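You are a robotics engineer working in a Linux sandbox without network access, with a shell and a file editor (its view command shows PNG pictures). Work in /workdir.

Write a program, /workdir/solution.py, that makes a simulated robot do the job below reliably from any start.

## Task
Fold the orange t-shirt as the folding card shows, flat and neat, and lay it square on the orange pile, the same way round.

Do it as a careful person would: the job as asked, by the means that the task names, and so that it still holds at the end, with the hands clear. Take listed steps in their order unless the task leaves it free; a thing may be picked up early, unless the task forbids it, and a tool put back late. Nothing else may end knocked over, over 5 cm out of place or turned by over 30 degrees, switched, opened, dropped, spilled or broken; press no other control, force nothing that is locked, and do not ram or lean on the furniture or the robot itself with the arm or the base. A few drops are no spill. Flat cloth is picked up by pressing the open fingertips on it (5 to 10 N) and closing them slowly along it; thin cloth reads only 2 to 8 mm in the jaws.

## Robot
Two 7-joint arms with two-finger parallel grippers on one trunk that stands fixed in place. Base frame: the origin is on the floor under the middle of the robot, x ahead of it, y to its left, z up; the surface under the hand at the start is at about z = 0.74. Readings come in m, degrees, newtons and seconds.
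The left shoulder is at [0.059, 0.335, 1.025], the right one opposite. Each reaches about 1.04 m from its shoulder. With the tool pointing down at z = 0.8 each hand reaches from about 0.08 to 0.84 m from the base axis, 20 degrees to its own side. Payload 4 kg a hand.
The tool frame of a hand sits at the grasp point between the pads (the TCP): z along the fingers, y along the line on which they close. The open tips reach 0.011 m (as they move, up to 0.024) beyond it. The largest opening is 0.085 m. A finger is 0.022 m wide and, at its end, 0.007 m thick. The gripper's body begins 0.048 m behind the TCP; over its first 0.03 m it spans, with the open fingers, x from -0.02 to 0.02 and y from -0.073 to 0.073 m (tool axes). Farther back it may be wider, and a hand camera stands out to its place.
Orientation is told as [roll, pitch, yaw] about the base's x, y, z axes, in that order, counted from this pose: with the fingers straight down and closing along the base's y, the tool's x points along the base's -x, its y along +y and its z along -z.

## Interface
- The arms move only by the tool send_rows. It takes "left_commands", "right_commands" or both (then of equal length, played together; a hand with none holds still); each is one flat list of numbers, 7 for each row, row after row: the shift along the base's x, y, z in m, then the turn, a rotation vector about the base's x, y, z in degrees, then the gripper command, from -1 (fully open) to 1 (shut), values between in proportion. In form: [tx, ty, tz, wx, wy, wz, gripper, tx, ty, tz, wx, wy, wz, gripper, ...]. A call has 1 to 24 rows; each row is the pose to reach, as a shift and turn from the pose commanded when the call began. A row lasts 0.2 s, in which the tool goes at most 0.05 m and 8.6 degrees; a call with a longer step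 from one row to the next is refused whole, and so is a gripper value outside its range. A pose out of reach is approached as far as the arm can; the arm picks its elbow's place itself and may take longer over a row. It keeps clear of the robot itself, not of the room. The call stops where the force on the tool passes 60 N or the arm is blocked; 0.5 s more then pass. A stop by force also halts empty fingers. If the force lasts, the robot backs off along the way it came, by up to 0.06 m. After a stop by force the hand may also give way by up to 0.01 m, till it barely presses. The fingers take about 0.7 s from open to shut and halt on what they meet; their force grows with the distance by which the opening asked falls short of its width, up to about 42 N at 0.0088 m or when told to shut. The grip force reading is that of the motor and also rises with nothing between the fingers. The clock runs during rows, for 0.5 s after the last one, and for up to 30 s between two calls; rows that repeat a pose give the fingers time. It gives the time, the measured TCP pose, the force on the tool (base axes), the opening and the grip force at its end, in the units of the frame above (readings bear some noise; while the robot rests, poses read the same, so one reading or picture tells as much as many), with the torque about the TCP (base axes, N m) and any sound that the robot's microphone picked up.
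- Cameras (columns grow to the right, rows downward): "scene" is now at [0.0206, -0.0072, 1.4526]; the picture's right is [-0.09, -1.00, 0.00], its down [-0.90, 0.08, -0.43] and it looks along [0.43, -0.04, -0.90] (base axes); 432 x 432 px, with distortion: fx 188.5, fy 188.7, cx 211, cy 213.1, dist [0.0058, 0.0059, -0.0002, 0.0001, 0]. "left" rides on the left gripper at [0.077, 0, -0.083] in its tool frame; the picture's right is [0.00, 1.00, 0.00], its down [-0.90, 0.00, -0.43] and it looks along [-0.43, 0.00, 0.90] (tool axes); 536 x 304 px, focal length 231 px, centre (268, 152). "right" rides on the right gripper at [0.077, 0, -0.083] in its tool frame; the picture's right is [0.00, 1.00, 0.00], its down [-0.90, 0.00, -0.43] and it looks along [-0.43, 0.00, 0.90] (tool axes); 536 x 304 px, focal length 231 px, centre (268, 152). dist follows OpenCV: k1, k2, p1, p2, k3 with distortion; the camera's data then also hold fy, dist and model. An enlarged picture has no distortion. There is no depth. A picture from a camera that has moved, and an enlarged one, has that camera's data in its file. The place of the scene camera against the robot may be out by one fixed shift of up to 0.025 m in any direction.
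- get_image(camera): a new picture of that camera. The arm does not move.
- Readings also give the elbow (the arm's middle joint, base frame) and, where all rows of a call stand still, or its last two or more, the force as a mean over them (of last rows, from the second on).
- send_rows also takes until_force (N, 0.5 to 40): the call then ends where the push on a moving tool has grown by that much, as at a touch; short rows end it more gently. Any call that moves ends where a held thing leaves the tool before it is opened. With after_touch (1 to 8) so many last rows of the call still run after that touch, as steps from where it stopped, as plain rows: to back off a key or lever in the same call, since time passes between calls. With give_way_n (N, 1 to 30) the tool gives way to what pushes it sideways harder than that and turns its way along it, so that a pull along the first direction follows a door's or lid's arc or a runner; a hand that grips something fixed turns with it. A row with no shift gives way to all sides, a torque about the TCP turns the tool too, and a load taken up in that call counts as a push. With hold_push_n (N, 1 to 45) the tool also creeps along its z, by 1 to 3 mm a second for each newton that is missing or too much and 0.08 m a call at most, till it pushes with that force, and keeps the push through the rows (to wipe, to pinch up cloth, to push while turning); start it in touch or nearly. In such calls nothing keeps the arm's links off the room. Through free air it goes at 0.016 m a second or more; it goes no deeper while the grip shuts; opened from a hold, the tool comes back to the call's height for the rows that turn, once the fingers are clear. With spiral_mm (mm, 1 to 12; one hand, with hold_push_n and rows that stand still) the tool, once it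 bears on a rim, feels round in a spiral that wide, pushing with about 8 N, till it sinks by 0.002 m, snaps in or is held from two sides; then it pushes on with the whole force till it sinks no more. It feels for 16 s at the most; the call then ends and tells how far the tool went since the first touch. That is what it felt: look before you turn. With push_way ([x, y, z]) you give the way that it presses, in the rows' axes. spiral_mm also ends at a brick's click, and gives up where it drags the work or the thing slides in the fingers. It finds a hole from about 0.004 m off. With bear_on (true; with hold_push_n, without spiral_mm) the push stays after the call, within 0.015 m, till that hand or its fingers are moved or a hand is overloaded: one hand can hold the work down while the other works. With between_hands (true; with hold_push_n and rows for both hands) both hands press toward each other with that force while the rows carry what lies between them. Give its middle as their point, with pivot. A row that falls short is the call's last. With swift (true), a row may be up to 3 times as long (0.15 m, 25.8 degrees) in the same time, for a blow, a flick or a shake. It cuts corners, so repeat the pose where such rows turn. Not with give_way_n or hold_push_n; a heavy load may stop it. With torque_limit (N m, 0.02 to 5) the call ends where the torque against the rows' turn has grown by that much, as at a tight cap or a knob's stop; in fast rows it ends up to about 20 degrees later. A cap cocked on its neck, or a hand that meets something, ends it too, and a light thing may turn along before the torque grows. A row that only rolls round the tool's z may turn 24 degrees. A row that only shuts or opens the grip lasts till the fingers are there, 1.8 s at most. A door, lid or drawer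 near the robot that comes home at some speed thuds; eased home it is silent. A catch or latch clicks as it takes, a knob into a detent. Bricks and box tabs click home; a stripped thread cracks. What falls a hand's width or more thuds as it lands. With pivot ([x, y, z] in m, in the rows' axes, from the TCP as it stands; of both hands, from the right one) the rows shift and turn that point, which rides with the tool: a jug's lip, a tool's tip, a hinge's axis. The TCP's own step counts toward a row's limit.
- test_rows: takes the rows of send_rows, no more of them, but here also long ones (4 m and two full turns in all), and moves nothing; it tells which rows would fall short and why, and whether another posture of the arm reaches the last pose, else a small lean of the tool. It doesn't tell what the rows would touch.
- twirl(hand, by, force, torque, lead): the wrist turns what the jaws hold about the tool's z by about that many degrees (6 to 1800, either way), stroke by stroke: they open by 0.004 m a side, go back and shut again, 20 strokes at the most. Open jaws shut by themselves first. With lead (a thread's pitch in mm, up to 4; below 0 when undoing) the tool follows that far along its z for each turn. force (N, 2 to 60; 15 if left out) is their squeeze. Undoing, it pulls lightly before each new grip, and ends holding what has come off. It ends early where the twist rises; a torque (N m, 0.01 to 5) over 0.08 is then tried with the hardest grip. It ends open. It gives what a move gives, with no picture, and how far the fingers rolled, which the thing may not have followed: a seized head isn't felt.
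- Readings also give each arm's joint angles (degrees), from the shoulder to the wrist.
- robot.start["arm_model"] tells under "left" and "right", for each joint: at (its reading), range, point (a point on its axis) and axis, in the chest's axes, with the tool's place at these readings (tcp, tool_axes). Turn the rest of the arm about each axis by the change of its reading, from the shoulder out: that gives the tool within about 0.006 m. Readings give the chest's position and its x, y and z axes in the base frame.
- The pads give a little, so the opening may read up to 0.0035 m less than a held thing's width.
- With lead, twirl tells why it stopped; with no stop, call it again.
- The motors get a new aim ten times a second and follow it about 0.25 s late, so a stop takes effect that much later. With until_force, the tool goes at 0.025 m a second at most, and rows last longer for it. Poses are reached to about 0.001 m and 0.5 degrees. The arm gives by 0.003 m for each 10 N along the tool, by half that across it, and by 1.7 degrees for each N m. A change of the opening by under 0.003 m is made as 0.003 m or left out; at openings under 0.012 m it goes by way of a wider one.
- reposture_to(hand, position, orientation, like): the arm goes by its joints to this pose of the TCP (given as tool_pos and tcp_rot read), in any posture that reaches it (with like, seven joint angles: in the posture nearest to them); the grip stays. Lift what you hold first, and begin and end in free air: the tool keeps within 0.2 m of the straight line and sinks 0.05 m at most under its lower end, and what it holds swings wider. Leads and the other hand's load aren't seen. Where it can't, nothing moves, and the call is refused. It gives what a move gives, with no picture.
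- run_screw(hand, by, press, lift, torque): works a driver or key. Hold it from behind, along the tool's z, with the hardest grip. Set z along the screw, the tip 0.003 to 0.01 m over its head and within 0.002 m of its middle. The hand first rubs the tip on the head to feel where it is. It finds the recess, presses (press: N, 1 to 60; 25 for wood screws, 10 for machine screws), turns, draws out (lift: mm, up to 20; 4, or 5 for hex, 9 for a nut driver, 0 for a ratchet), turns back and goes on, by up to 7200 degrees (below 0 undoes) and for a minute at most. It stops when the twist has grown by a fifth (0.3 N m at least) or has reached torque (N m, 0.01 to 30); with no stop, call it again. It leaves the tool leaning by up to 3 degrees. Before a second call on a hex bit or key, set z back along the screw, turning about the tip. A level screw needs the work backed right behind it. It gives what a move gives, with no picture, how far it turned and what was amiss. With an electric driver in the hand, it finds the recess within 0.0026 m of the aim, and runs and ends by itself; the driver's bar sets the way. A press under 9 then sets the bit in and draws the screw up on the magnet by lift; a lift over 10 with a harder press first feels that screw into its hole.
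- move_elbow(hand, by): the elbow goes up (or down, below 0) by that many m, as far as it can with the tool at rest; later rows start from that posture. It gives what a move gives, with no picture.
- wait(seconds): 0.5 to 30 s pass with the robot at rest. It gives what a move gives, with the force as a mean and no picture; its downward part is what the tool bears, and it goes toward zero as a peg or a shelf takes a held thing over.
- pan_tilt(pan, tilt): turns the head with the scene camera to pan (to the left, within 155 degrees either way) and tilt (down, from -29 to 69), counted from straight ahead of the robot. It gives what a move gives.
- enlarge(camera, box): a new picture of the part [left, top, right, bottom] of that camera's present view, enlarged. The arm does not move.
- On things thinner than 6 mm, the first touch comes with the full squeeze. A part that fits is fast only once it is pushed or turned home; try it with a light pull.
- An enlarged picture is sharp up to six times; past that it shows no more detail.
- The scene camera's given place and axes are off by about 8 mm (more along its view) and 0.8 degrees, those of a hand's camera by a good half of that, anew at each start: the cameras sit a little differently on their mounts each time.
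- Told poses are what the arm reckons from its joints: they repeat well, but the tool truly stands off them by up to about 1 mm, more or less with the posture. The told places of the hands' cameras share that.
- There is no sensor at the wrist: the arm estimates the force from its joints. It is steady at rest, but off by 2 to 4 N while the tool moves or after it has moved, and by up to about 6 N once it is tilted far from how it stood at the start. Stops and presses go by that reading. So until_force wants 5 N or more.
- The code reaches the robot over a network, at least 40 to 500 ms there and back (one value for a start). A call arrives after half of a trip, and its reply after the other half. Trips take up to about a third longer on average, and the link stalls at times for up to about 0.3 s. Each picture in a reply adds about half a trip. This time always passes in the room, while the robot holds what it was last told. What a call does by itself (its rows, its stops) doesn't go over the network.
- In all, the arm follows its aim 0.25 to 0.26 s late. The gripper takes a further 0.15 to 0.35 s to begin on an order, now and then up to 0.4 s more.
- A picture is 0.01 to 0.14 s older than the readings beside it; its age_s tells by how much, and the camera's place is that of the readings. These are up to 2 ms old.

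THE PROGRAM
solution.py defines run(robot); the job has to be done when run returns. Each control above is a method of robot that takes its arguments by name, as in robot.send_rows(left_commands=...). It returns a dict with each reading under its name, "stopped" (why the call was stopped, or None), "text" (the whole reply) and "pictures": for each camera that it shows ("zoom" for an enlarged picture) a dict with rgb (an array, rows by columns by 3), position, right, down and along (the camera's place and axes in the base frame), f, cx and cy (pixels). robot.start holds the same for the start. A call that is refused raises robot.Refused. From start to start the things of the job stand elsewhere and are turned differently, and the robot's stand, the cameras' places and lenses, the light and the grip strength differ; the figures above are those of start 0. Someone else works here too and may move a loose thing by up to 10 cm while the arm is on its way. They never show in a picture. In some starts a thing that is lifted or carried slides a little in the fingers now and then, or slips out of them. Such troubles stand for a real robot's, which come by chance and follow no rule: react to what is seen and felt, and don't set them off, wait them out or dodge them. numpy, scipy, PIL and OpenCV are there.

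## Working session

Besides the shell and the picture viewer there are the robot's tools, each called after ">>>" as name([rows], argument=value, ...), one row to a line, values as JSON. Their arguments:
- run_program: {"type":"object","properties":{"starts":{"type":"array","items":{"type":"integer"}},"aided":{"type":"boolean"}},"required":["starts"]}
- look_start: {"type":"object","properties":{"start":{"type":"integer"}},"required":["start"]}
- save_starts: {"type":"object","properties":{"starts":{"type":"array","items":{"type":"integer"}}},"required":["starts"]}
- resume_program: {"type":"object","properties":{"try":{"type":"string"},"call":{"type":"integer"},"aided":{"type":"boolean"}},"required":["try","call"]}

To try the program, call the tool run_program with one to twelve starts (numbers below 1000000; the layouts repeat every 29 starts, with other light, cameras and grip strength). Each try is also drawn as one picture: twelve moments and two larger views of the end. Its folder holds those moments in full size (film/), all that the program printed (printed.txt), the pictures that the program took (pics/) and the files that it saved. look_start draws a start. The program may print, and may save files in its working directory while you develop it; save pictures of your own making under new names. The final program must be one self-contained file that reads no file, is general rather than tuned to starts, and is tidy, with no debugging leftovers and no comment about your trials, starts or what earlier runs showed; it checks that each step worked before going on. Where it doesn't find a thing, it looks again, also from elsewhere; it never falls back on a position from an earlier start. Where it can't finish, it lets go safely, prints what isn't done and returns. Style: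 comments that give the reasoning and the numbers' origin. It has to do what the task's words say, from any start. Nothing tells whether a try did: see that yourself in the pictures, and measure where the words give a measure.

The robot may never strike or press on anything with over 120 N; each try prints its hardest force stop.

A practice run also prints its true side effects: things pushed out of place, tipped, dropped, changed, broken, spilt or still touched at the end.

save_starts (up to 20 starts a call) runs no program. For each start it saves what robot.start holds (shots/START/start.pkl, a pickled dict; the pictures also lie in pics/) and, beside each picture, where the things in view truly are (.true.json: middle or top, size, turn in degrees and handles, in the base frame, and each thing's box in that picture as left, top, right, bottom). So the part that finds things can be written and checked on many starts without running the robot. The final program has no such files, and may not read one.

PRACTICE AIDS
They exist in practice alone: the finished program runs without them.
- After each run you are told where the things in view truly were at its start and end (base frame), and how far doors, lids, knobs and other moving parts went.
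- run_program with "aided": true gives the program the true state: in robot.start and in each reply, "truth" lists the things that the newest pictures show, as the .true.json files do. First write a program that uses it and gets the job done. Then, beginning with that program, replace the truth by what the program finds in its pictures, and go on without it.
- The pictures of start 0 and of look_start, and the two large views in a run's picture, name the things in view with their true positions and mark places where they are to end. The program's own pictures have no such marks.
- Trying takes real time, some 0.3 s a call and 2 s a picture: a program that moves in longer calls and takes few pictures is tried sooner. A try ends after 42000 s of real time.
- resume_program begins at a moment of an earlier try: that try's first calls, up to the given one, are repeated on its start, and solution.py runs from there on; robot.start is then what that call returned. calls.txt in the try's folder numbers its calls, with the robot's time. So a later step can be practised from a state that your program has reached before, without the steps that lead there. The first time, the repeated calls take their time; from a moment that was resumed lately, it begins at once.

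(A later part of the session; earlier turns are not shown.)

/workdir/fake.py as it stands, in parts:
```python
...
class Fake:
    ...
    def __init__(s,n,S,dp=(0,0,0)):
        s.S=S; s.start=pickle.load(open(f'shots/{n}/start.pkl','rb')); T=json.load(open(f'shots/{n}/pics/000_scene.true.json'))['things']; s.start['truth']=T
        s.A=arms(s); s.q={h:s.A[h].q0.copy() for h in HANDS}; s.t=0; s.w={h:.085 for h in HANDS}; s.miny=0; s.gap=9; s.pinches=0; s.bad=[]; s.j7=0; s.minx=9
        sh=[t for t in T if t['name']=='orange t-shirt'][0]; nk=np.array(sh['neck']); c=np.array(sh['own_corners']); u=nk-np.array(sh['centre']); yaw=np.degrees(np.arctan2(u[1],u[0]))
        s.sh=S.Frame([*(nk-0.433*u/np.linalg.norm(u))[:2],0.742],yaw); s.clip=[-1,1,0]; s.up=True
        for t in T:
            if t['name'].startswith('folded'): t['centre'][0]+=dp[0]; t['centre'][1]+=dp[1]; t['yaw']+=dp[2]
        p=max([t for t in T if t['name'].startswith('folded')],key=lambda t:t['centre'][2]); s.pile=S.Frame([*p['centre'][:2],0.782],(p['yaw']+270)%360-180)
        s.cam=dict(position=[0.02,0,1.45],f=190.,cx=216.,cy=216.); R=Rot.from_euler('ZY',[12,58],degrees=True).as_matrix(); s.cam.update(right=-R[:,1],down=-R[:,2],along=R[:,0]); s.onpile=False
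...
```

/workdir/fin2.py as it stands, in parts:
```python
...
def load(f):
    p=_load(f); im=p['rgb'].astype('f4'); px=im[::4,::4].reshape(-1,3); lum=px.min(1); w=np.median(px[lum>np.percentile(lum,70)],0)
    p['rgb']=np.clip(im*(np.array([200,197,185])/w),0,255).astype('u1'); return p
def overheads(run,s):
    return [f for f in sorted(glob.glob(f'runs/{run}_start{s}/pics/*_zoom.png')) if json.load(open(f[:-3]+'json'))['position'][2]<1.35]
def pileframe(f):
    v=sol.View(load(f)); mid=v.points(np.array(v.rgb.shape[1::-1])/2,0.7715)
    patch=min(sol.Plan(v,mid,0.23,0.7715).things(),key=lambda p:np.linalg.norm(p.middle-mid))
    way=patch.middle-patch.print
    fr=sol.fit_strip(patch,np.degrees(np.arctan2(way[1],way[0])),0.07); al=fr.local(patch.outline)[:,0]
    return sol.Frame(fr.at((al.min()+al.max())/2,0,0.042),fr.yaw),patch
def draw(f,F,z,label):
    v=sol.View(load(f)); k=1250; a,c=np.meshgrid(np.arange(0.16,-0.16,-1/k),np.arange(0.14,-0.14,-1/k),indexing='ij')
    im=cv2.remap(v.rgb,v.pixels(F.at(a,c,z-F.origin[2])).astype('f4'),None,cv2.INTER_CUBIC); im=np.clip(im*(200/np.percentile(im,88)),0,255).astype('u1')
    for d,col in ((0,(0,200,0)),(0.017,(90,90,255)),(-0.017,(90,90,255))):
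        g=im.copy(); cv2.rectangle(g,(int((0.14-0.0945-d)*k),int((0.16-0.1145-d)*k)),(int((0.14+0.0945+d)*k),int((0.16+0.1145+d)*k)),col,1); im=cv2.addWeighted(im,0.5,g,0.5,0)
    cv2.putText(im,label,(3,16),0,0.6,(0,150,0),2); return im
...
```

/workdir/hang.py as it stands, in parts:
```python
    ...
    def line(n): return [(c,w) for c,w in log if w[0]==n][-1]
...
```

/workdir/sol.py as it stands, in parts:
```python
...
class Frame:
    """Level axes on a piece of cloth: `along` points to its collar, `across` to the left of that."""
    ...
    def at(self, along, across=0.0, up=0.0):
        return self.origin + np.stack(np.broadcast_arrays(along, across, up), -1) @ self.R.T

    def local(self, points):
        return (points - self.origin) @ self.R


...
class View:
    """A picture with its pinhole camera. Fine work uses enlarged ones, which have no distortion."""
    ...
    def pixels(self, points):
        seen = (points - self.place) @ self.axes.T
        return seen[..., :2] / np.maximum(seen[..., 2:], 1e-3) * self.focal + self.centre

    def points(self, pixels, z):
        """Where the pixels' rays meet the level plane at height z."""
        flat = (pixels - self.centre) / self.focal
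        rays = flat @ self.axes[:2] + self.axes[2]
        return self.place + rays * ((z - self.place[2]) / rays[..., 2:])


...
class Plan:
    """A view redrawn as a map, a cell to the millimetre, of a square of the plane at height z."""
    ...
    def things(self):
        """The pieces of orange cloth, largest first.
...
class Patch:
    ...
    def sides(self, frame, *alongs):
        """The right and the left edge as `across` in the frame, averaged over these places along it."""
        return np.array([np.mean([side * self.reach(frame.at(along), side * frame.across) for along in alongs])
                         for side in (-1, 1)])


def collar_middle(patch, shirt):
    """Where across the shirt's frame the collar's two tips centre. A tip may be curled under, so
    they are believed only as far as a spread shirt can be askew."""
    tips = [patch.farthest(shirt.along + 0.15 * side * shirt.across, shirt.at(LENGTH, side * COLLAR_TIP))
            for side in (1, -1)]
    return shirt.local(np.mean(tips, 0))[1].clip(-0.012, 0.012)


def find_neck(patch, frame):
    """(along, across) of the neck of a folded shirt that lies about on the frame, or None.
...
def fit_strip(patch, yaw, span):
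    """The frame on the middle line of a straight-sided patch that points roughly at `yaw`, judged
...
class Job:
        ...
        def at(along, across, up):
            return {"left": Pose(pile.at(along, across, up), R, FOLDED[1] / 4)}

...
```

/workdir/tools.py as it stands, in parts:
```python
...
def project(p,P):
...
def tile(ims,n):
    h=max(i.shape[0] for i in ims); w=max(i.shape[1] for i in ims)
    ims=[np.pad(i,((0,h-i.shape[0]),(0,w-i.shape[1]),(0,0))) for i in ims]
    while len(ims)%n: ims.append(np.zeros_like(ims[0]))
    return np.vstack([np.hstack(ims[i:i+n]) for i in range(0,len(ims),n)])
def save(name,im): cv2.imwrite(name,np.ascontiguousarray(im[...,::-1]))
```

View /workdir/v/a.png

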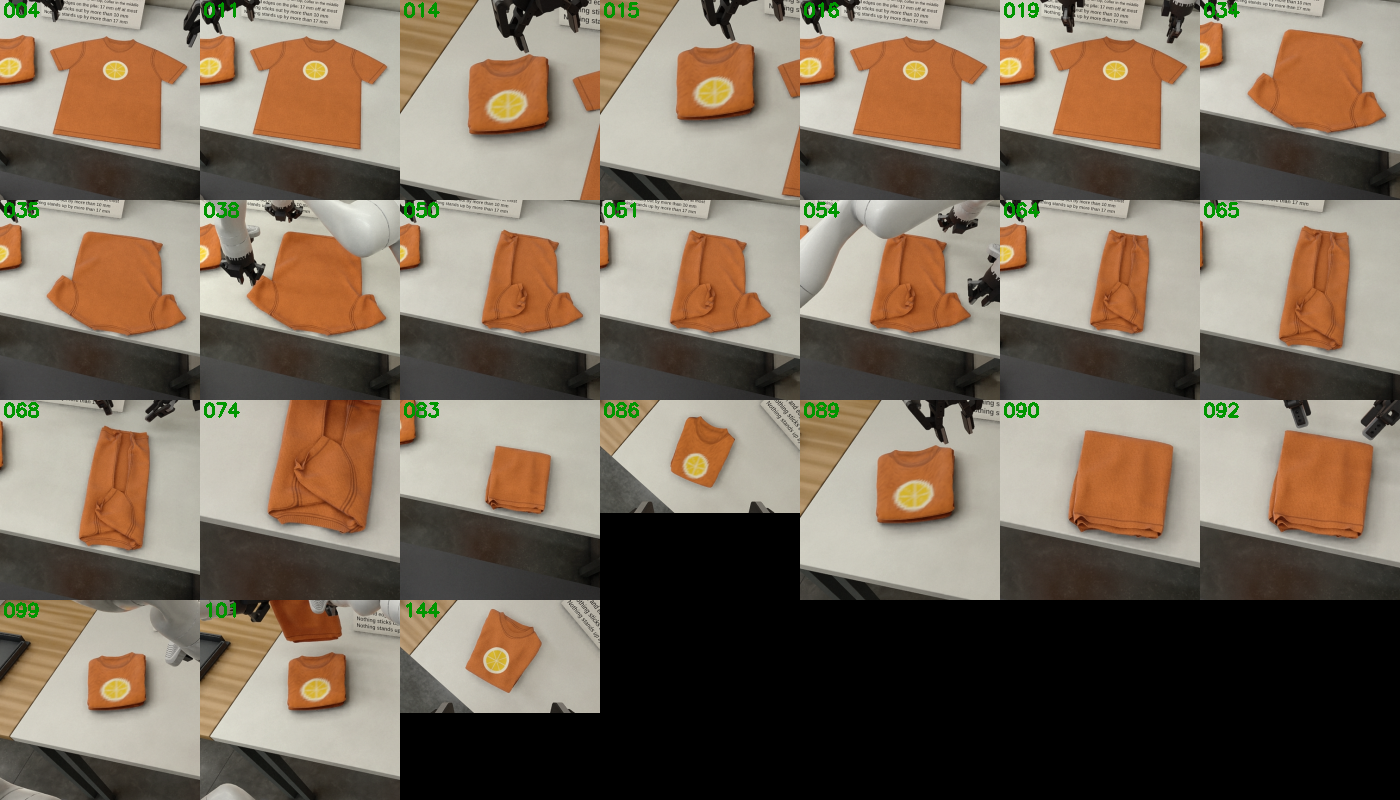

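```bash
cd /workdir && cat > stages2.py <<'E'
import sys,glob
from fin2 import *
run,starts=sys.argv[1:3]; ims=[]
def plan(f,z,half=0.3):
    v=sol.View(load(f)); mid=v.points(np.array(v.rgb.shape[1::-1])/2,z)
    t=sol.Plan(v,mid,half,z).things()
    return v,min(t,key=lambda p:np.linalg.norm(p.middle-mid))
def dr(v,F,z,a0,a1,label,k=1000):
    a,c=np.meshgrid(np.arange(a1,a0,-1/k),np.arange(0.125,-0.125,-1/k),indexing='ij')
    im=cv2.remap(v.rgb,v.pixels(F.at(a,-c,z-F.origin[2])).astype('f4'),None,cv2.INTER_CUBIC)
    for y in (-0.09,0.09): cv2.line(im,(int((0.125+y)*k),0),(int((0.125+y)*k),999),(0,200,0),1)
    cv2.putText(im,label,(3,16),0,0.6,(0,150,0),2); return im
for s in starts.split(','):
    fs=sorted(glob.glob(f'runs/{run}_start{s}/pics/*_zoom.png')); o=overheads(run,s); i=fs.index(o[0])
    v,p=plan(fs[i-4],0.746); F=sol.fit_strip(p,180,0.17); top=F.local(p.outline)[:,0].max(); bot=F.local(p.outline)[:,0].min()
    F=sol.Frame(F.at(top-0.448),F.yaw); cm=sol.collar_middle(p,F)
    W=[p.sides(F,a)*1000 for a in (0.04,0.12,0.22,0.3,0.36,0.39)]
    v2,p2=plan(fs[i-1],0.751); F2=sol.fit_strip(p2,180,0.07); t2=F2.local(p2.outline)[:,0].max()
    W2=[p2.sides(F2,t2-a)*1000 for a in (0.19,0.088,0.058)]
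    P,_=pileframe(o[0]); p3=min(sol.Plan(sol.View(load(o[-1])),P.origin,0.23,0.795).things(),key=lambda q:np.linalg.norm(q.middle-P.origin))
    W3=[p3.sides(P,a)*1000 for a in (-0.08,0.022,0.052,0.075)]; n=sol.find_neck(p3,P)
    print(s,'L %.0f'%((top-bot)*1000),'collar %.0f'%(cm*1000),'strip',' '.join('%.0f/%.0f'%tuple(w) for w in W),'| packet w',' '.join('%.0f'%np.ptp(w) for w in W2),'| final',' '.join('%.0f/%.0f'%tuple(w) for w in W3),'w %.0f'%np.ptp(W3[-1]),'neck',None if n is None else (n*1000).round())
    ims.append(np.vstack([dr(v,F,0.746,0.2,0.46,s),dr(v2,sol.Frame(F2.at(t2-0.22),F2.yaw),0.751,0,0.24,s)]))
save('v/a.png',tile(ims,6))
E
python3 stages2.py 030 181,182,183,184,185,186,187,188,189,190,191,192
```

```text
181 L 446 collar -1 strip -80/81 -86/86 -90/90 -88/89 -89/88 -84/82 | packet w 182 180 174 | final -91/90 -98/91 -102/91 -100/88 w 188 neck [107.  -4.]
182 L 440 collar -8 strip -88/86 -88/88 -90/90 -89/90 -86/90 -90/83 | packet w 176 176 175 | final -84/91 -99/92 -100/94 -99/94 w 192 neck None
183 L 455 collar -2 strip -82/82 -86/85 -87/87 -87/88 -88/86 -87/84 | packet w 177 179 177 | final -89/87 -103/91 -108/92 -108/92 w 200 neck [106.   3.]
184 L 426 collar 3 strip -84/82 -88/88 -88/88 -87/88 -88/87 -88/85 | packet w 177 176 176 | final -81/92 -90/94 -92/96 -90/97 w 187 neck [105.  -1.]
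185 L 446 collar -1 strip -83/82 -80/82 -84/84 -84/84 -83/84 -82/81 | packet w 172 168 168 | final -87/84 -94/86 -98/86 -97/87 w 184 neck [114. -16.]
186 L 457 collar 1 strip -84/86 -88/86 -88/88 -87/88 -87/88 -86/84 | packet w 176 179 177 | final -87/85 -94/95 -94/97 -94/97 w 191 neck [113.  -2.]
187 L 443 collar -3 strip -82/79 -88/88 -88/89 -87/88 -88/87 -87/87 | packet w 181 178 176 | final -90/95 -108/89 -113/90 -114/88 w 202 neck [109.  -6.]
188 L 456 collar -8 strip -87/86 -87/87 -87/87 -86/88 -87/86 -87/84 | packet w 172 176 176 | final -82/84 -87/89 -88/90 -85/88 w 174 neck [104.   8.]
189 L 449 collar 0 strip -82/87 -87/88 -89/88 -87/86 -86/86 -82/85 | packet w 178 172 170 | final -90/86 -92/91 -91/93 -90/90 w 181 neck [96. -2.]
190 L 451 collar -1 strip -82/83 -86/85 -87/88 -85/86 -84/84 -84/83 | packet w 174 170 169 | final -84/88 -92/90 -94/92 -94/92 w 187 neck [110.   2.]
191 L 454 collar 1 strip -80/84 -87/86 -88/88 -87/89 -88/88 -88/86 | packet w 178 178 176 | final -85/90 -104/90 -108/89 -106/88 w 194 neck [98. -1.]
192 L 449 collar -8 strip -84/81 -84/83 -84/85 -84/85 -84/84 -84/82 | packet w 168 170 168 | final -82/90 -92/85 -98/84 -86/84 w 170 neck [103.   5.]
```

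View /workdir/v/a.png

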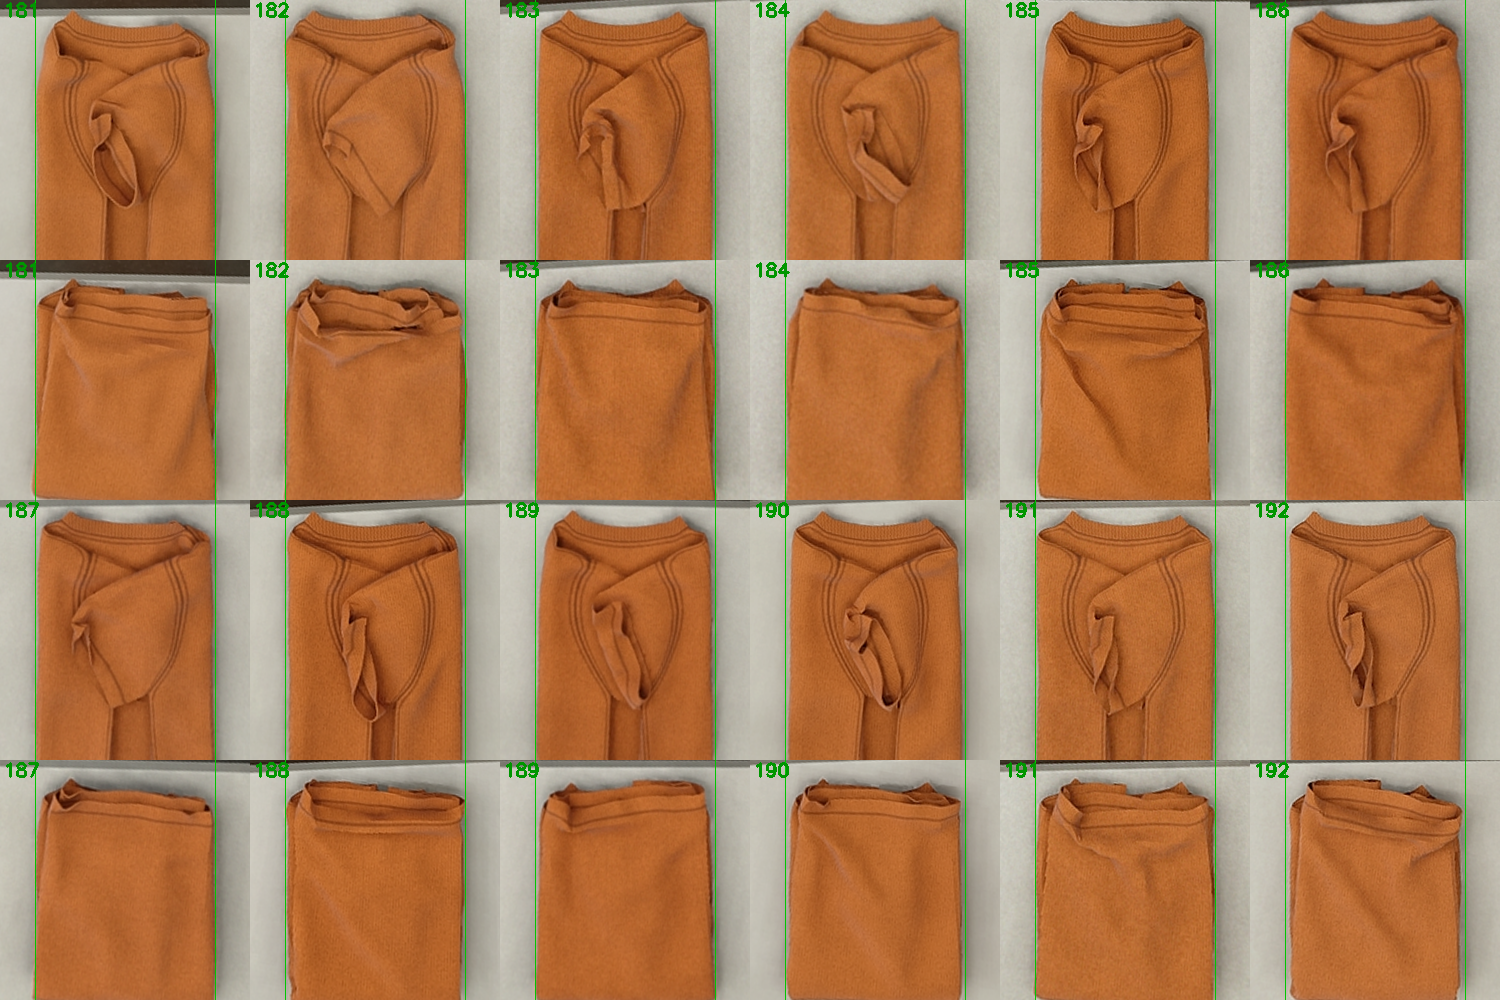

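```bash
cd /workdir && cat > stages3.py <<'E'
import sys,glob
from fin2 import *
run,starts=sys.argv[1:3]; ims=[]
for s in starts.split(','):
    o=overheads(run,s); P,_=pileframe(o[0]); n0=int(o[0][-12:-9])
    rs=[f for f in sorted(glob.glob(f'runs/{run}_start{s}/pics/*_right.png')) if int(f[-13:-10])>n0]
    out=[]
    for f in rs+[o[-1]]:
        p=min(sol.Plan(sol.View(load(f)),P.origin,0.2,0.795).things(),key=lambda q:np.linalg.norm(q.middle-P.origin))
        w=p.sides(P,0.06,0.075)*1000; n=sol.find_neck(p,P)
        out.append('%.0f/%.0f w %.0f neck %s'%(*w,np.ptp(w),None if n is None else (n*1000).round()))
        im=draw(f,P,0.795,s+(' end' if f==o[-1] else ''))[:230]; ims.append(cv2.resize(im,None,fx=0.7,fy=0.7,interpolation=cv2.INTER_AREA))
    print(s,' | '.join(out))
save('v/a.png',tile(ims,6))
E
python3 stages3.py 030 181,182,183,184,185,186,187,188,189,190,191,192
```

```text
181 -98/87 w 186 neck [92. -8.] | -100/91 w 191 neck [90. -2.] | -100/90 w 190 neck [107.  -4.]
182 -102/90 w 192 neck [ 93. -12.] | -95/101 w 196 neck [99. -4.] | -100/94 w 193 neck None
183 -99/95 w 194 neck [103.  11.] | -111/86 w 198 neck [108.   3.] | -108/92 w 200 neck [106.   3.]
184 -80/92 w 172 neck [93. 12.] | -95/81 w 176 neck [95. -4.] | -91/97 w 188 neck [105.  -1.]
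185 -99/90 w 190 neck [104.  -9.] | -98/86 w 184 neck [114. -16.]
186 -108/81 w 189 neck [101. -22.] | -98/89 w 188 neck [105.  -8.] | -94/97 w 192 neck [113.  -2.]
187 -98/93 w 191 neck [93.  4.] | -104/82 w 186 neck [87. -7.] | -113/88 w 202 neck [109.  -6.]
188 -83/86 w 169 neck [93.  5.] | -87/89 w 176 neck [104.   8.]
189 -88/90 w 178 neck [87.  8.] | -91/92 w 182 neck [96. -2.]
190 -99/103 w 202 neck [92.  1.] | -94/92 w 186 neck [110.   2.]
191 -44/40 w 84 neck [66.  6.] | -100/68 w 168 neck [77. -5.] | -107/89 w 196 neck [98. -1.]
192 -86/88 w 173 neck [90. 15.] | -90/78 w 168 neck [104.   8.] | -87/84 w 170 neck [103.   5.]
```

View /workdir/v/a.png

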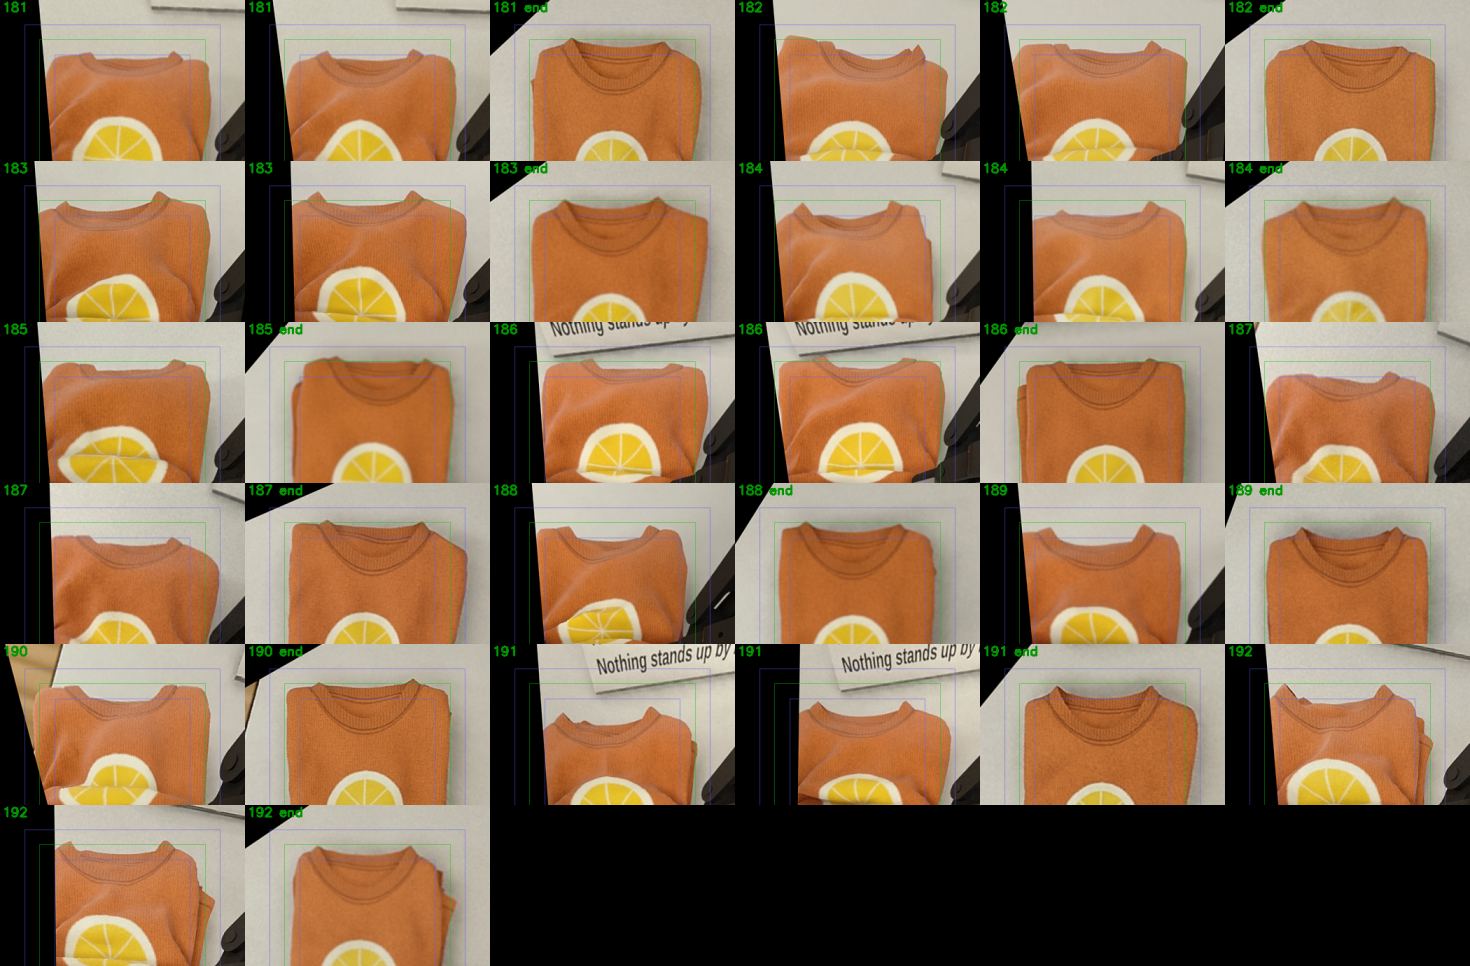

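```bash
cd /workdir && ls && cat mkres.py && cat dev.py && python3 - <<'E'
from fin2 import *
ims=[]
for s in range(181,193):
    fs=sorted(glob.glob(f'runs/030_start{s}/pics/*_zoom.png')); o=overheads('030',s)
    last=[f for f in o if int(f[-12:-9])>120][0]
    p=load(fs[fs.index(last)-1]); im=p['rgb']; im=cv2.resize(im,(340,340),interpolation=cv2.INTER_AREA)[:220]; cv2.putText(im,str(s),(3,16),0,0.6,(0,150,0),2); ims.append(im)
save('v/a.png',tile(ims,4))
E
```

```text
col.py
col2.py
dev.py
dev_old.py
errors.pkl
exp1.py
exp2.py
exp3.py
exp4.py
exp5.py
fake.py
fin.py
fin2.py
final.py
hang.py
judge.py
lg.sh
lib0.py
log.txt
mkfinal.py
mkpat.sh
mkres.py
pat.py
pf.py
pf2.py
pick.py
pics
po.py
runs
rv.py
sheet.py
sheet2.py
shots
sol.py
sol_010.py
sol_012.py
sol_014.py
sol_017.py
sol_024.py
sol_024b.py
sol_027.py
sol_028.py
solution.py
stages.py
stages2.py
stages3.py
start0
t1.py
t2.py
tools.py
v
var.py
zs.py
# mkres.py RUN START 'dict(...)' [step]: build solution.py for a resume
import sys,pickle,base64,os,numpy as np
run,s,var=sys.argv[1:4]; step=sys.argv[4] if len(sys.argv)>4 else 'Job.turn_onto_pile'
st=pickle.load(open(f'shots/{int(s)%29}/start.pkl','rb'))
import json
start=json.loads(json.dumps({k:st[k] for k in ('arm_model','chest position')},default=lambda a:a.tolist()))
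E={k:v.tolist() for k,v in pickle.load(open(f'runs/{run}_start{s}/errors.pkl','rb')).items()}
b=base64.b64encode(pickle.dumps(dict(start=start,errors=E),protocol=2)).decode()
src=open('sol.py').read()+open('dev.py').read().replace("job.rig.errors=st['errors']","job.rig.errors={k:np.array(v) for k,v in st['errors'].items()}")+open('var.py').read()
open('solution.py','w').write(src+f'\nSTATE="{b}"\nRESUME={var}\nRESUME_STEP={step}\n')

# ---- practice overlay
import time, pickle
T0=time.time(); JOB=None; LOG=[]
class Stop(BaseException): pass
def fmt(x):
    if isinstance(x,str): return x
    a=np.asarray(x,float)
    return ' '.join('%.3f'%v if abs(v)<1 else '%.1f'%v for v in a.ravel())
def true_pile():
    t=TP[0]; return Frame([*t['centre'][:2],0.782],(t['yaw']+270)%360-180)
TP=[None]
def note(*a):
    rig=JOB.rig; line=' '.join(fmt(x) for x in a)
    if a[0]=='unpatted': rig.zoom(JOB.pile_middle,0.17)
    t=truth()
    if a[0] in ('flipped','strip','packet') and t: line+=' top '+fmt(t['top_z'])
    if a[0]=='pile' and truth('folded orange t-shirt'): TP[0]=truth('folded orange t-shirt'); line+=' | true '+fmt([*true_pile().origin[:2],true_pile().yaw])
    if a[0] in ('result','unpatted') and t and TP[0]:
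        L=true_pile().local; line+='\n[%d 0 0] done '%CALLS[0]+' '.join(fmt(x) for x in (t['top_z'],'neck',L(np.array(t['neck'])),'corners',L(np.array(t['corners']))[:,:2]))
    LOG.append('[%d %.0f %.0f] %s'%(CALLS[0],rig.now['clock'],time.time()-T0,line))
    if a[0]=='shirt': pickle.dump(rig.errors,open('errors.pkl','wb'))
    if a[0] in ('skew','hang') and t and TP[0]:
        l,r=(rig.pose(h).tip for h in HANDS); d=l-r; L=Frame((l+r)/2,np.degrees(np.arctan2(d[1],d[0]))-90).local
        LOG.append('[%d 0 0] t%s neck %s hem %s'%(CALLS[0],a[0],fmt(L(np.array(t['neck']))),fmt(L(np.array(t['own_corners'][:2])))))
    if a[0]=='laid' and t and TP[0]:
        L=true_pile().local; LOG.append('[%d 0 0] tlaid neck %s hem %s'%(CALLS[0],fmt(L(np.array(t['neck']))),fmt(L(np.array(t['own_corners'][:2])))))
    open('log.txt','w').write('\n'.join(LOG)+'\n')
def truth(name='orange t-shirt'):
    ts=[t for t in JOB.rig.now.get('truth',[]) if t['name']==name]
    return max(ts,key=lambda t:t['centre'][2]) if ts else None
CALLS=[0]; _call=Rig.call
def call(self,name,**k):
    CALLS[0]+=1; return _call(self,name,**k)
Rig.call=call
_search=Job.search
def search(self):
    global JOB
    JOB=self; _search(self)
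Job.search=search
_run=run
def run(robot):
    global JOB
    if robot.start['clock']>5:
        import base64
        st=pickle.loads(base64.b64decode(STATE)); start=dict(st['start']); start.update({k:v for k,v in robot.start.items()})
        class R:
            def __getattr__(s,k): return start if k=='start' else getattr(robot,k)
        JOB=job=Job(R()); job.rig.errors=st['errors']; job.rig.scene=job.rig.picture('scene'); job.rig.asked={h:0.04 for h in HANDS}
        job.middle=np.array(truth()['centre']); job.pile_middle=np.array(truth('folded orange t-shirt')['centre']); job.shirt=Frame([0,0,TABLE],181)
        try: RESUME_STEP(job); job.rig.zoom(job.pile_middle,0.17)
        except Trouble as t: print('TROUBLE',t)
        print('\n'.join(LOG)); return
    _run(robot)
    JOB.rig.zoom(JOB.pile_middle if JOB.pile else np.array([0.5,0.1,0]),0.17 if JOB.pile else 0.45)
```

View /workdir/v/a.png

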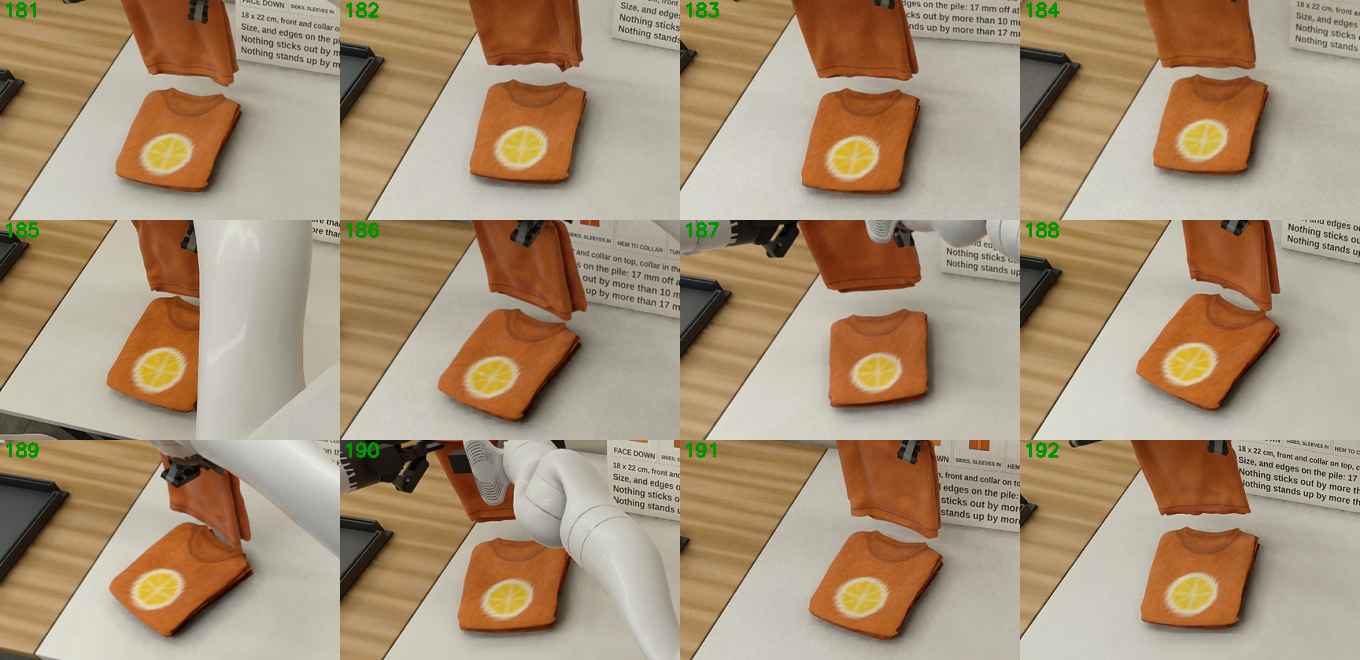

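>>> save_starts(starts=[1000,1001,1002,1003,1004,1005,1006,1007,1008,1009,1010,1011,1012,1013,1014,1015,1016,1017,1018,1019])

```text
shots/1000: start.pkl, pics/000_scene.true.json, pics/000_right.true.json, pics/000_left.true.json
shots/1001: start.pkl, pics/000_scene.true.json, pics/000_right.true.json, pics/000_left.true.json
shots/1002: start.pkl, pics/000_scene.true.json, pics/000_right.true.json, pics/000_left.true.json
shots/1003: start.pkl, pics/000_scene.true.json, pics/000_right.true.json, pics/000_left.true.json
shots/1004: start.pkl, pics/000_scene.true.json, pics/000_right.true.json, pics/000_left.true.json
shots/1005: start.pkl, pics/000_scene.true.json, pics/000_right.true.json, pics/000_left.true.json
shots/1006: start.pkl, pics/000_scene.true.json, pics/000_right.true.json, pics/000_left.true.json
shots/1007: start.pkl, pics/000_scene.true.json, pics/000_right.true.json, pics/000_left.true.json
shots/1008: start.pkl, pics/000_scene.true.json, pics/000_right.true.json, pics/000_left.true.json
shots/1009: start.pkl, pics/000_scene.true.json, pics/000_right.true.json, pics/000_left.true.json
shots/1010: start.pkl, pics/000_scene.true.json, pics/000_right.true.json, pics/000_left.true.json
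shots/1011: start.pkl, pics/000_scene.true.json, pics/000_right.true.json, pics/000_left.true.json
shots/1012: start.pkl, pics/000_scene.true.json, pics/000_right.true.json, pics/000_left.true.json
shots/1013: start.pkl, pics/000_scene.true.json, pics/000_right.true.json, pics/000_left.true.json
shots/1014: start.pkl, pics/000_scene.true.json, pics/000_right.true.json, pics/000_left.true.json
shots/1015: start.pkl, pics/000_scene.true.json, pics/000_right.true.json, pics/000_left.true.json
shots/1016: start.pkl, pics/000_scene.true.json, pics/000_right.true.json, pics/000_left.true.json
shots/1017: start.pkl, pics/000_scene.true.json, pics/000_right.true.json, pics/000_left.true.json
shots/1018: start.pkl, pics/000_scene.true.json, pics/000_right.true.json, pics/000_left.true.json
shots/1019: start.pkl, pics/000_scene.true.json, pics/000_right.true.json, pics/000_left.true.json
```

>>> save_starts(starts=[1020,1021,1022,1023,1024,1025,1026,1027,1028,1029,1030,1031,1032,1033,1034,1035,1036,1037,1038,1039])

```text
shots/1020: start.pkl, pics/000_scene.true.json, pics/000_right.true.json, pics/000_left.true.json
shots/1021: start.pkl, pics/000_scene.true.json, pics/000_right.true.json, pics/000_left.true.json
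shots/1022: start.pkl, pics/000_scene.true.json, pics/000_right.true.json, pics/000_left.true.json
shots/1023: start.pkl, pics/000_scene.true.json, pics/000_right.true.json, pics/000_left.true.json
shots/1024: start.pkl, pics/000_scene.true.json, pics/000_right.true.json, pics/000_left.true.json
shots/1025: start.pkl, pics/000_scene.true.json, pics/000_right.true.json, pics/000_left.true.json
shots/1026: start.pkl, pics/000_scene.true.json, pics/000_right.true.json, pics/000_left.true.json
shots/1027: start.pkl, pics/000_scene.true.json, pics/000_right.true.json, pics/000_left.true.json
shots/1028: start.pkl, pics/000_scene.true.json, pics/000_right.true.json, pics/000_left.true.json
shots/1029: start.pkl, pics/000_scene.true.json, pics/000_right.true.json, pics/000_left.true.json
shots/1030: start.pkl, pics/000_scene.true.json, pics/000_right.true.json, pics/000_left.true.json
shots/1031: start.pkl, pics/000_scene.true.json, pics/000_right.true.json, pics/000_left.true.json
shots/1032: start.pkl, pics/000_scene.true.json, pics/000_right.true.json, pics/000_left.true.json
shots/1033: start.pkl, pics/000_scene.true.json, pics/000_right.true.json, pics/000_left.true.json
shots/1034: start.pkl, pics/000_scene.true.json, pics/000_right.true.json, pics/000_left.true.json
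shots/1035: start.pkl, pics/000_scene.true.json, pics/000_right.true.json, pics/000_left.true.json
shots/1036: start.pkl, pics/000_scene.true.json, pics/000_right.true.json, pics/000_left.true.json
shots/1037: start.pkl, pics/000_scene.true.json, pics/000_right.true.json, pics/000_left.true.json
shots/1038: start.pkl, pics/000_scene.true.json, pics/000_right.true.json, pics/000_left.true.json
shots/1039: start.pkl, pics/000_scene.true.json, pics/000_right.true.json, pics/000_left.true.json
```

>>> save_starts(starts=[1040,1041,1042,1043,1044,1045,1046,1047,1048,1049,1050,1051,1052,1053,1054,1055,1056,1057,1058,1059])

```text
shots/1040: start.pkl, pics/000_scene.true.json, pics/000_right.true.json, pics/000_left.true.json
shots/1041: start.pkl, pics/000_scene.true.json, pics/000_right.true.json, pics/000_left.true.json
shots/1042: start.pkl, pics/000_scene.true.json, pics/000_right.true.json, pics/000_left.true.json
shots/1043: start.pkl, pics/000_scene.true.json, pics/000_right.true.json, pics/000_left.true.json
shots/1044: start.pkl, pics/000_scene.true.json, pics/000_right.true.json, pics/000_left.true.json
shots/1045: start.pkl, pics/000_scene.true.json, pics/000_right.true.json, pics/000_left.true.json
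shots/1046: start.pkl, pics/000_scene.true.json, pics/000_right.true.json, pics/000_left.true.json
shots/1047: start.pkl, pics/000_scene.true.json, pics/000_right.true.json, pics/000_left.true.json
shots/1048: start.pkl, pics/000_scene.true.json, pics/000_right.true.json, pics/000_left.true.json
shots/1049: start.pkl, pics/000_scene.true.json, pics/000_right.true.json, pics/000_left.true.json
shots/1050: start.pkl, pics/000_scene.true.json, pics/000_right.true.json, pics/000_left.true.json
shots/1051: start.pkl, pics/000_scene.true.json, pics/000_right.true.json, pics/000_left.true.json
shots/1052: start.pkl, pics/000_scene.true.json, pics/000_right.true.json, pics/000_left.true.json
shots/1053: start.pkl, pics/000_scene.true.json, pics/000_right.true.json, pics/000_left.true.json
shots/1054: start.pkl, pics/000_scene.true.json, pics/000_right.true.json, pics/000_left.true.json
shots/1055: start.pkl, pics/000_scene.true.json, pics/000_right.true.json, pics/000_left.true.json
shots/1056: start.pkl, pics/000_scene.true.json, pics/000_right.true.json, pics/000_left.true.json
shots/1057: start.pkl, pics/000_scene.true.json, pics/000_right.true.json, pics/000_left.true.json
shots/1058: start.pkl, pics/000_scene.true.json, pics/000_right.true.json, pics/000_left.true.json
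shots/1059: start.pkl, pics/000_scene.true.json, pics/000_right.true.json, pics/000_left.true.json
```

>>> save_starts(starts=[1060,1061,1062,1063,1064,1065,1066,1067,1068,1069,1070,1071,1072,1073,1074,1075,1076,1077,1078,191])

```text
shots/1060: start.pkl, pics/000_scene.true.json, pics/000_right.true.json, pics/000_left.true.json
shots/1061: start.pkl, pics/000_scene.true.json, pics/000_right.true.json, pics/000_left.true.json
shots/1062: start.pkl, pics/000_scene.true.json, pics/000_right.true.json, pics/000_left.true.json
shots/1063: start.pkl, pics/000_scene.true.json, pics/000_right.true.json, pics/000_left.true.json
shots/1064: start.pkl, pics/000_scene.true.json, pics/000_right.true.json, pics/000_left.true.json
shots/1065: start.pkl, pics/000_scene.true.json, pics/000_right.true.json, pics/000_left.true.json
shots/1066: start.pkl, pics/000_scene.true.json, pics/000_right.true.json, pics/000_left.true.json
shots/1067: start.pkl, pics/000_scene.true.json, pics/000_right.true.json, pics/000_left.true.json
shots/1068: start.pkl, pics/000_scene.true.json, pics/000_right.true.json, pics/000_left.true.json
shots/1069: start.pkl, pics/000_scene.true.json, pics/000_right.true.json, pics/000_left.true.json
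shots/1070: start.pkl, pics/000_scene.true.json, pics/000_right.true.json, pics/000_left.true.json
shots/1071: start.pkl, pics/000_scene.true.json, pics/000_right.true.json, pics/000_left.true.json
shots/1072: start.pkl, pics/000_scene.true.json, pics/000_right.true.json, pics/000_left.true.json
shots/1073: start.pkl, pics/000_scene.true.json, pics/000_right.true.json, pics/000_left.true.json
shots/1074: start.pkl, pics/000_scene.true.json, pics/000_right.true.json, pics/000_left.true.json
shots/1075: start.pkl, pics/000_scene.true.json, pics/000_right.true.json, pics/000_left.true.json
shots/1076: start.pkl, pics/000_scene.true.json, pics/000_right.true.json, pics/000_left.true.json
shots/1077: start.pkl, pics/000_scene.true.json, pics/000_right.true.json, pics/000_left.true.json
shots/1078: start.pkl, pics/000_scene.true.json, pics/000_right.true.json, pics/000_left.true.json
shots/191: start.pkl, pics/000_scene.true.json, pics/000_right.true.json, pics/000_left.true.json
```

```bash
cd /workdir && cat > wb.py <<'E'
import glob,os,numpy as np,cv2,json
from tools import *
import matplotlib; matplotlib.use('Agg'); import matplotlib.pyplot as plt
def white(rgb,q=80):
    px=rgb[::4,::4].reshape(-1,3).astype('f4'); lum=px.min(1); return np.median(px[lum>=np.percentile(lum,q)],0)
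rows=[]
for d in sorted(glob.glob('shots/*')):
    T=json.load(open(d+'/pics/000_scene.true.json'))['things']; t=[t for t in T if t['name']=='orange t-shirt'][0]
    c=np.array(t['centre'])
    for cam in ('scene','left','right'):
        p=load(f'{d}/pics/000_{cam}.png'); w=white(p['rgb'])
        g=np.stack(np.meshgrid(np.linspace(-0.2,0.15,30),np.linspace(-0.13,0.13,30),[0],indexing='ij'),-1).reshape(-1,3)+c
        u,v=project(p,g); H,W=p['rgb'].shape[:2]; ok=(u>0)&(u<W-1)&(v>0)&(v<H-1)
        if ok.sum()<60: continue
        px=p['rgb'][v[ok].astype(int),u[ok].astype(int)].astype('f4'); px=px[(px[:,0]-px[:,2])>0.35*px[:,0]]
        if len(px)<40: continue
        m=np.median(px,0); n=m*np.array([200,197,185])/w
        f=lambda m:((m[0]-m[2])/m[0],(m[1]-m[2])/(m[0]-m[2]))
        rows.append((int(d[6:]),('scene','left','right').index(cam),*w,*f(m),*f(n)))
R=np.array(rows); np.set_printoptions(precision=3,suppress=True,linewidth=150)
for k in range(3):
    r=R[R[:,1]==k]; print(k,len(r),'white r/g,b/g',np.percentile(r[:,2]/r[:,3],[0,5,50,95,100]),np.percentile(r[:,4]/r[:,3],[0,5,50,95,100]),'g',np.percentile(r[:,3],[0,50,100]))
    for j,n in zip(range(5,9),('sat','hue','sat wb','hue wb')): print('   ',n,np.percentile(r[:,j],[0,5,50,95,100]))
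print(R[np.argsort(-R[:,6])[:10]]); print(R[np.argsort(R[:,4]/R[:,2])[:6]])
E
python3 wb.py 2>&1 | tail -40
```

```text
Traceback (most recent call last):
  File "/workdir/wb.py", line 3, in <module>
    import matplotlib; matplotlib.use('Agg'); import matplotlib.pyplot as plt
    ^^^^^^^^^^^^^^^^^
ModuleNotFoundError: No module named 'matplotlib'
```

```bash
cd /workdir && sed -i '/matplotlib/d' wb.py && python3 wb.py 2>&1 | tail -40
```

```text
0 109 white r/g,b/g [0.95  1.    1.049 1.088 1.127] [0.847 0.872 0.905 0.946 0.981] g [142. 176. 217.]
    sat [0.686 0.705 0.751 0.785 0.801]
    hue [0.366 0.386 0.406 0.429 0.45 ]
    sat wb [0.684 0.696 0.731 0.76  0.772]
    hue wb [0.394 0.402 0.416 0.426 0.43 ]
1 109 white r/g,b/g [0.852 0.995 1.039 1.085 1.112] [0.849 0.867 0.9   0.942 1.011] g [145. 180. 222.]
    sat [0.648 0.709 0.766 0.802 0.83 ]
    hue [0.362 0.378 0.4   0.427 0.497]
    sat wb [0.69  0.709 0.749 0.781 0.796]
    hue wb [0.387 0.394 0.408 0.421 0.426]
2 109 white r/g,b/g [0.917 0.994 1.042 1.1   1.11 ] [0.849 0.86  0.893 0.946 0.986] g [114. 167. 241.]
    sat [0.65  0.698 0.756 0.798 0.805]
    hue [0.376 0.383 0.406 0.432 0.462]
    sat wb [0.678 0.697 0.735 0.772 0.786]
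    hue wb [0.388 0.396 0.412 0.421 0.425]
[[ 191.       1.     155.     182.     184.       0.648    0.497    0.726    0.401]
 [1069.       2.     166.     181.     176.       0.65     0.462    0.695    0.406]
 [1035.       0.     203.     206.     189.       0.714    0.45     0.716    0.427]
 [1039.       0.     192.     194.     180.       0.691    0.448    0.695    0.429]
 [1035.       2.     190.     193.     174.       0.728    0.448    0.726    0.421]
 [  19.       1.     207.     205.     183.       0.751    0.439    0.74     0.426]
 [1015.       2.     181.     182.     166.       0.716    0.438    0.714    0.419]
 [1078.       2.     161.     162.     144.       0.764    0.436    0.756    0.414]
 [1058.       2.     159.     158.     139.       0.75     0.436    0.735    0.418]
 [1055.       1.     179.     179.     159.       0.788    0.435    0.779    0.418]]
[[1032.       1.     199.     179.     152.       0.83     0.38     0.794    0.41 ]
 [  22.       2.     172.     155.     132.       0.805    0.391    0.765    0.421]
 [1053.       2.     153.     139.     118.       0.805    0.383    0.767    0.407]
 [  27.       1.     207.     187.     160.       0.813    0.378    0.776    0.406]
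 [1055.       0.     193.     177.     150.       0.796    0.403    0.757    0.423]
 [1033.       2.     216.     196.     168.       0.775    0.387    0.732    0.413]]
```

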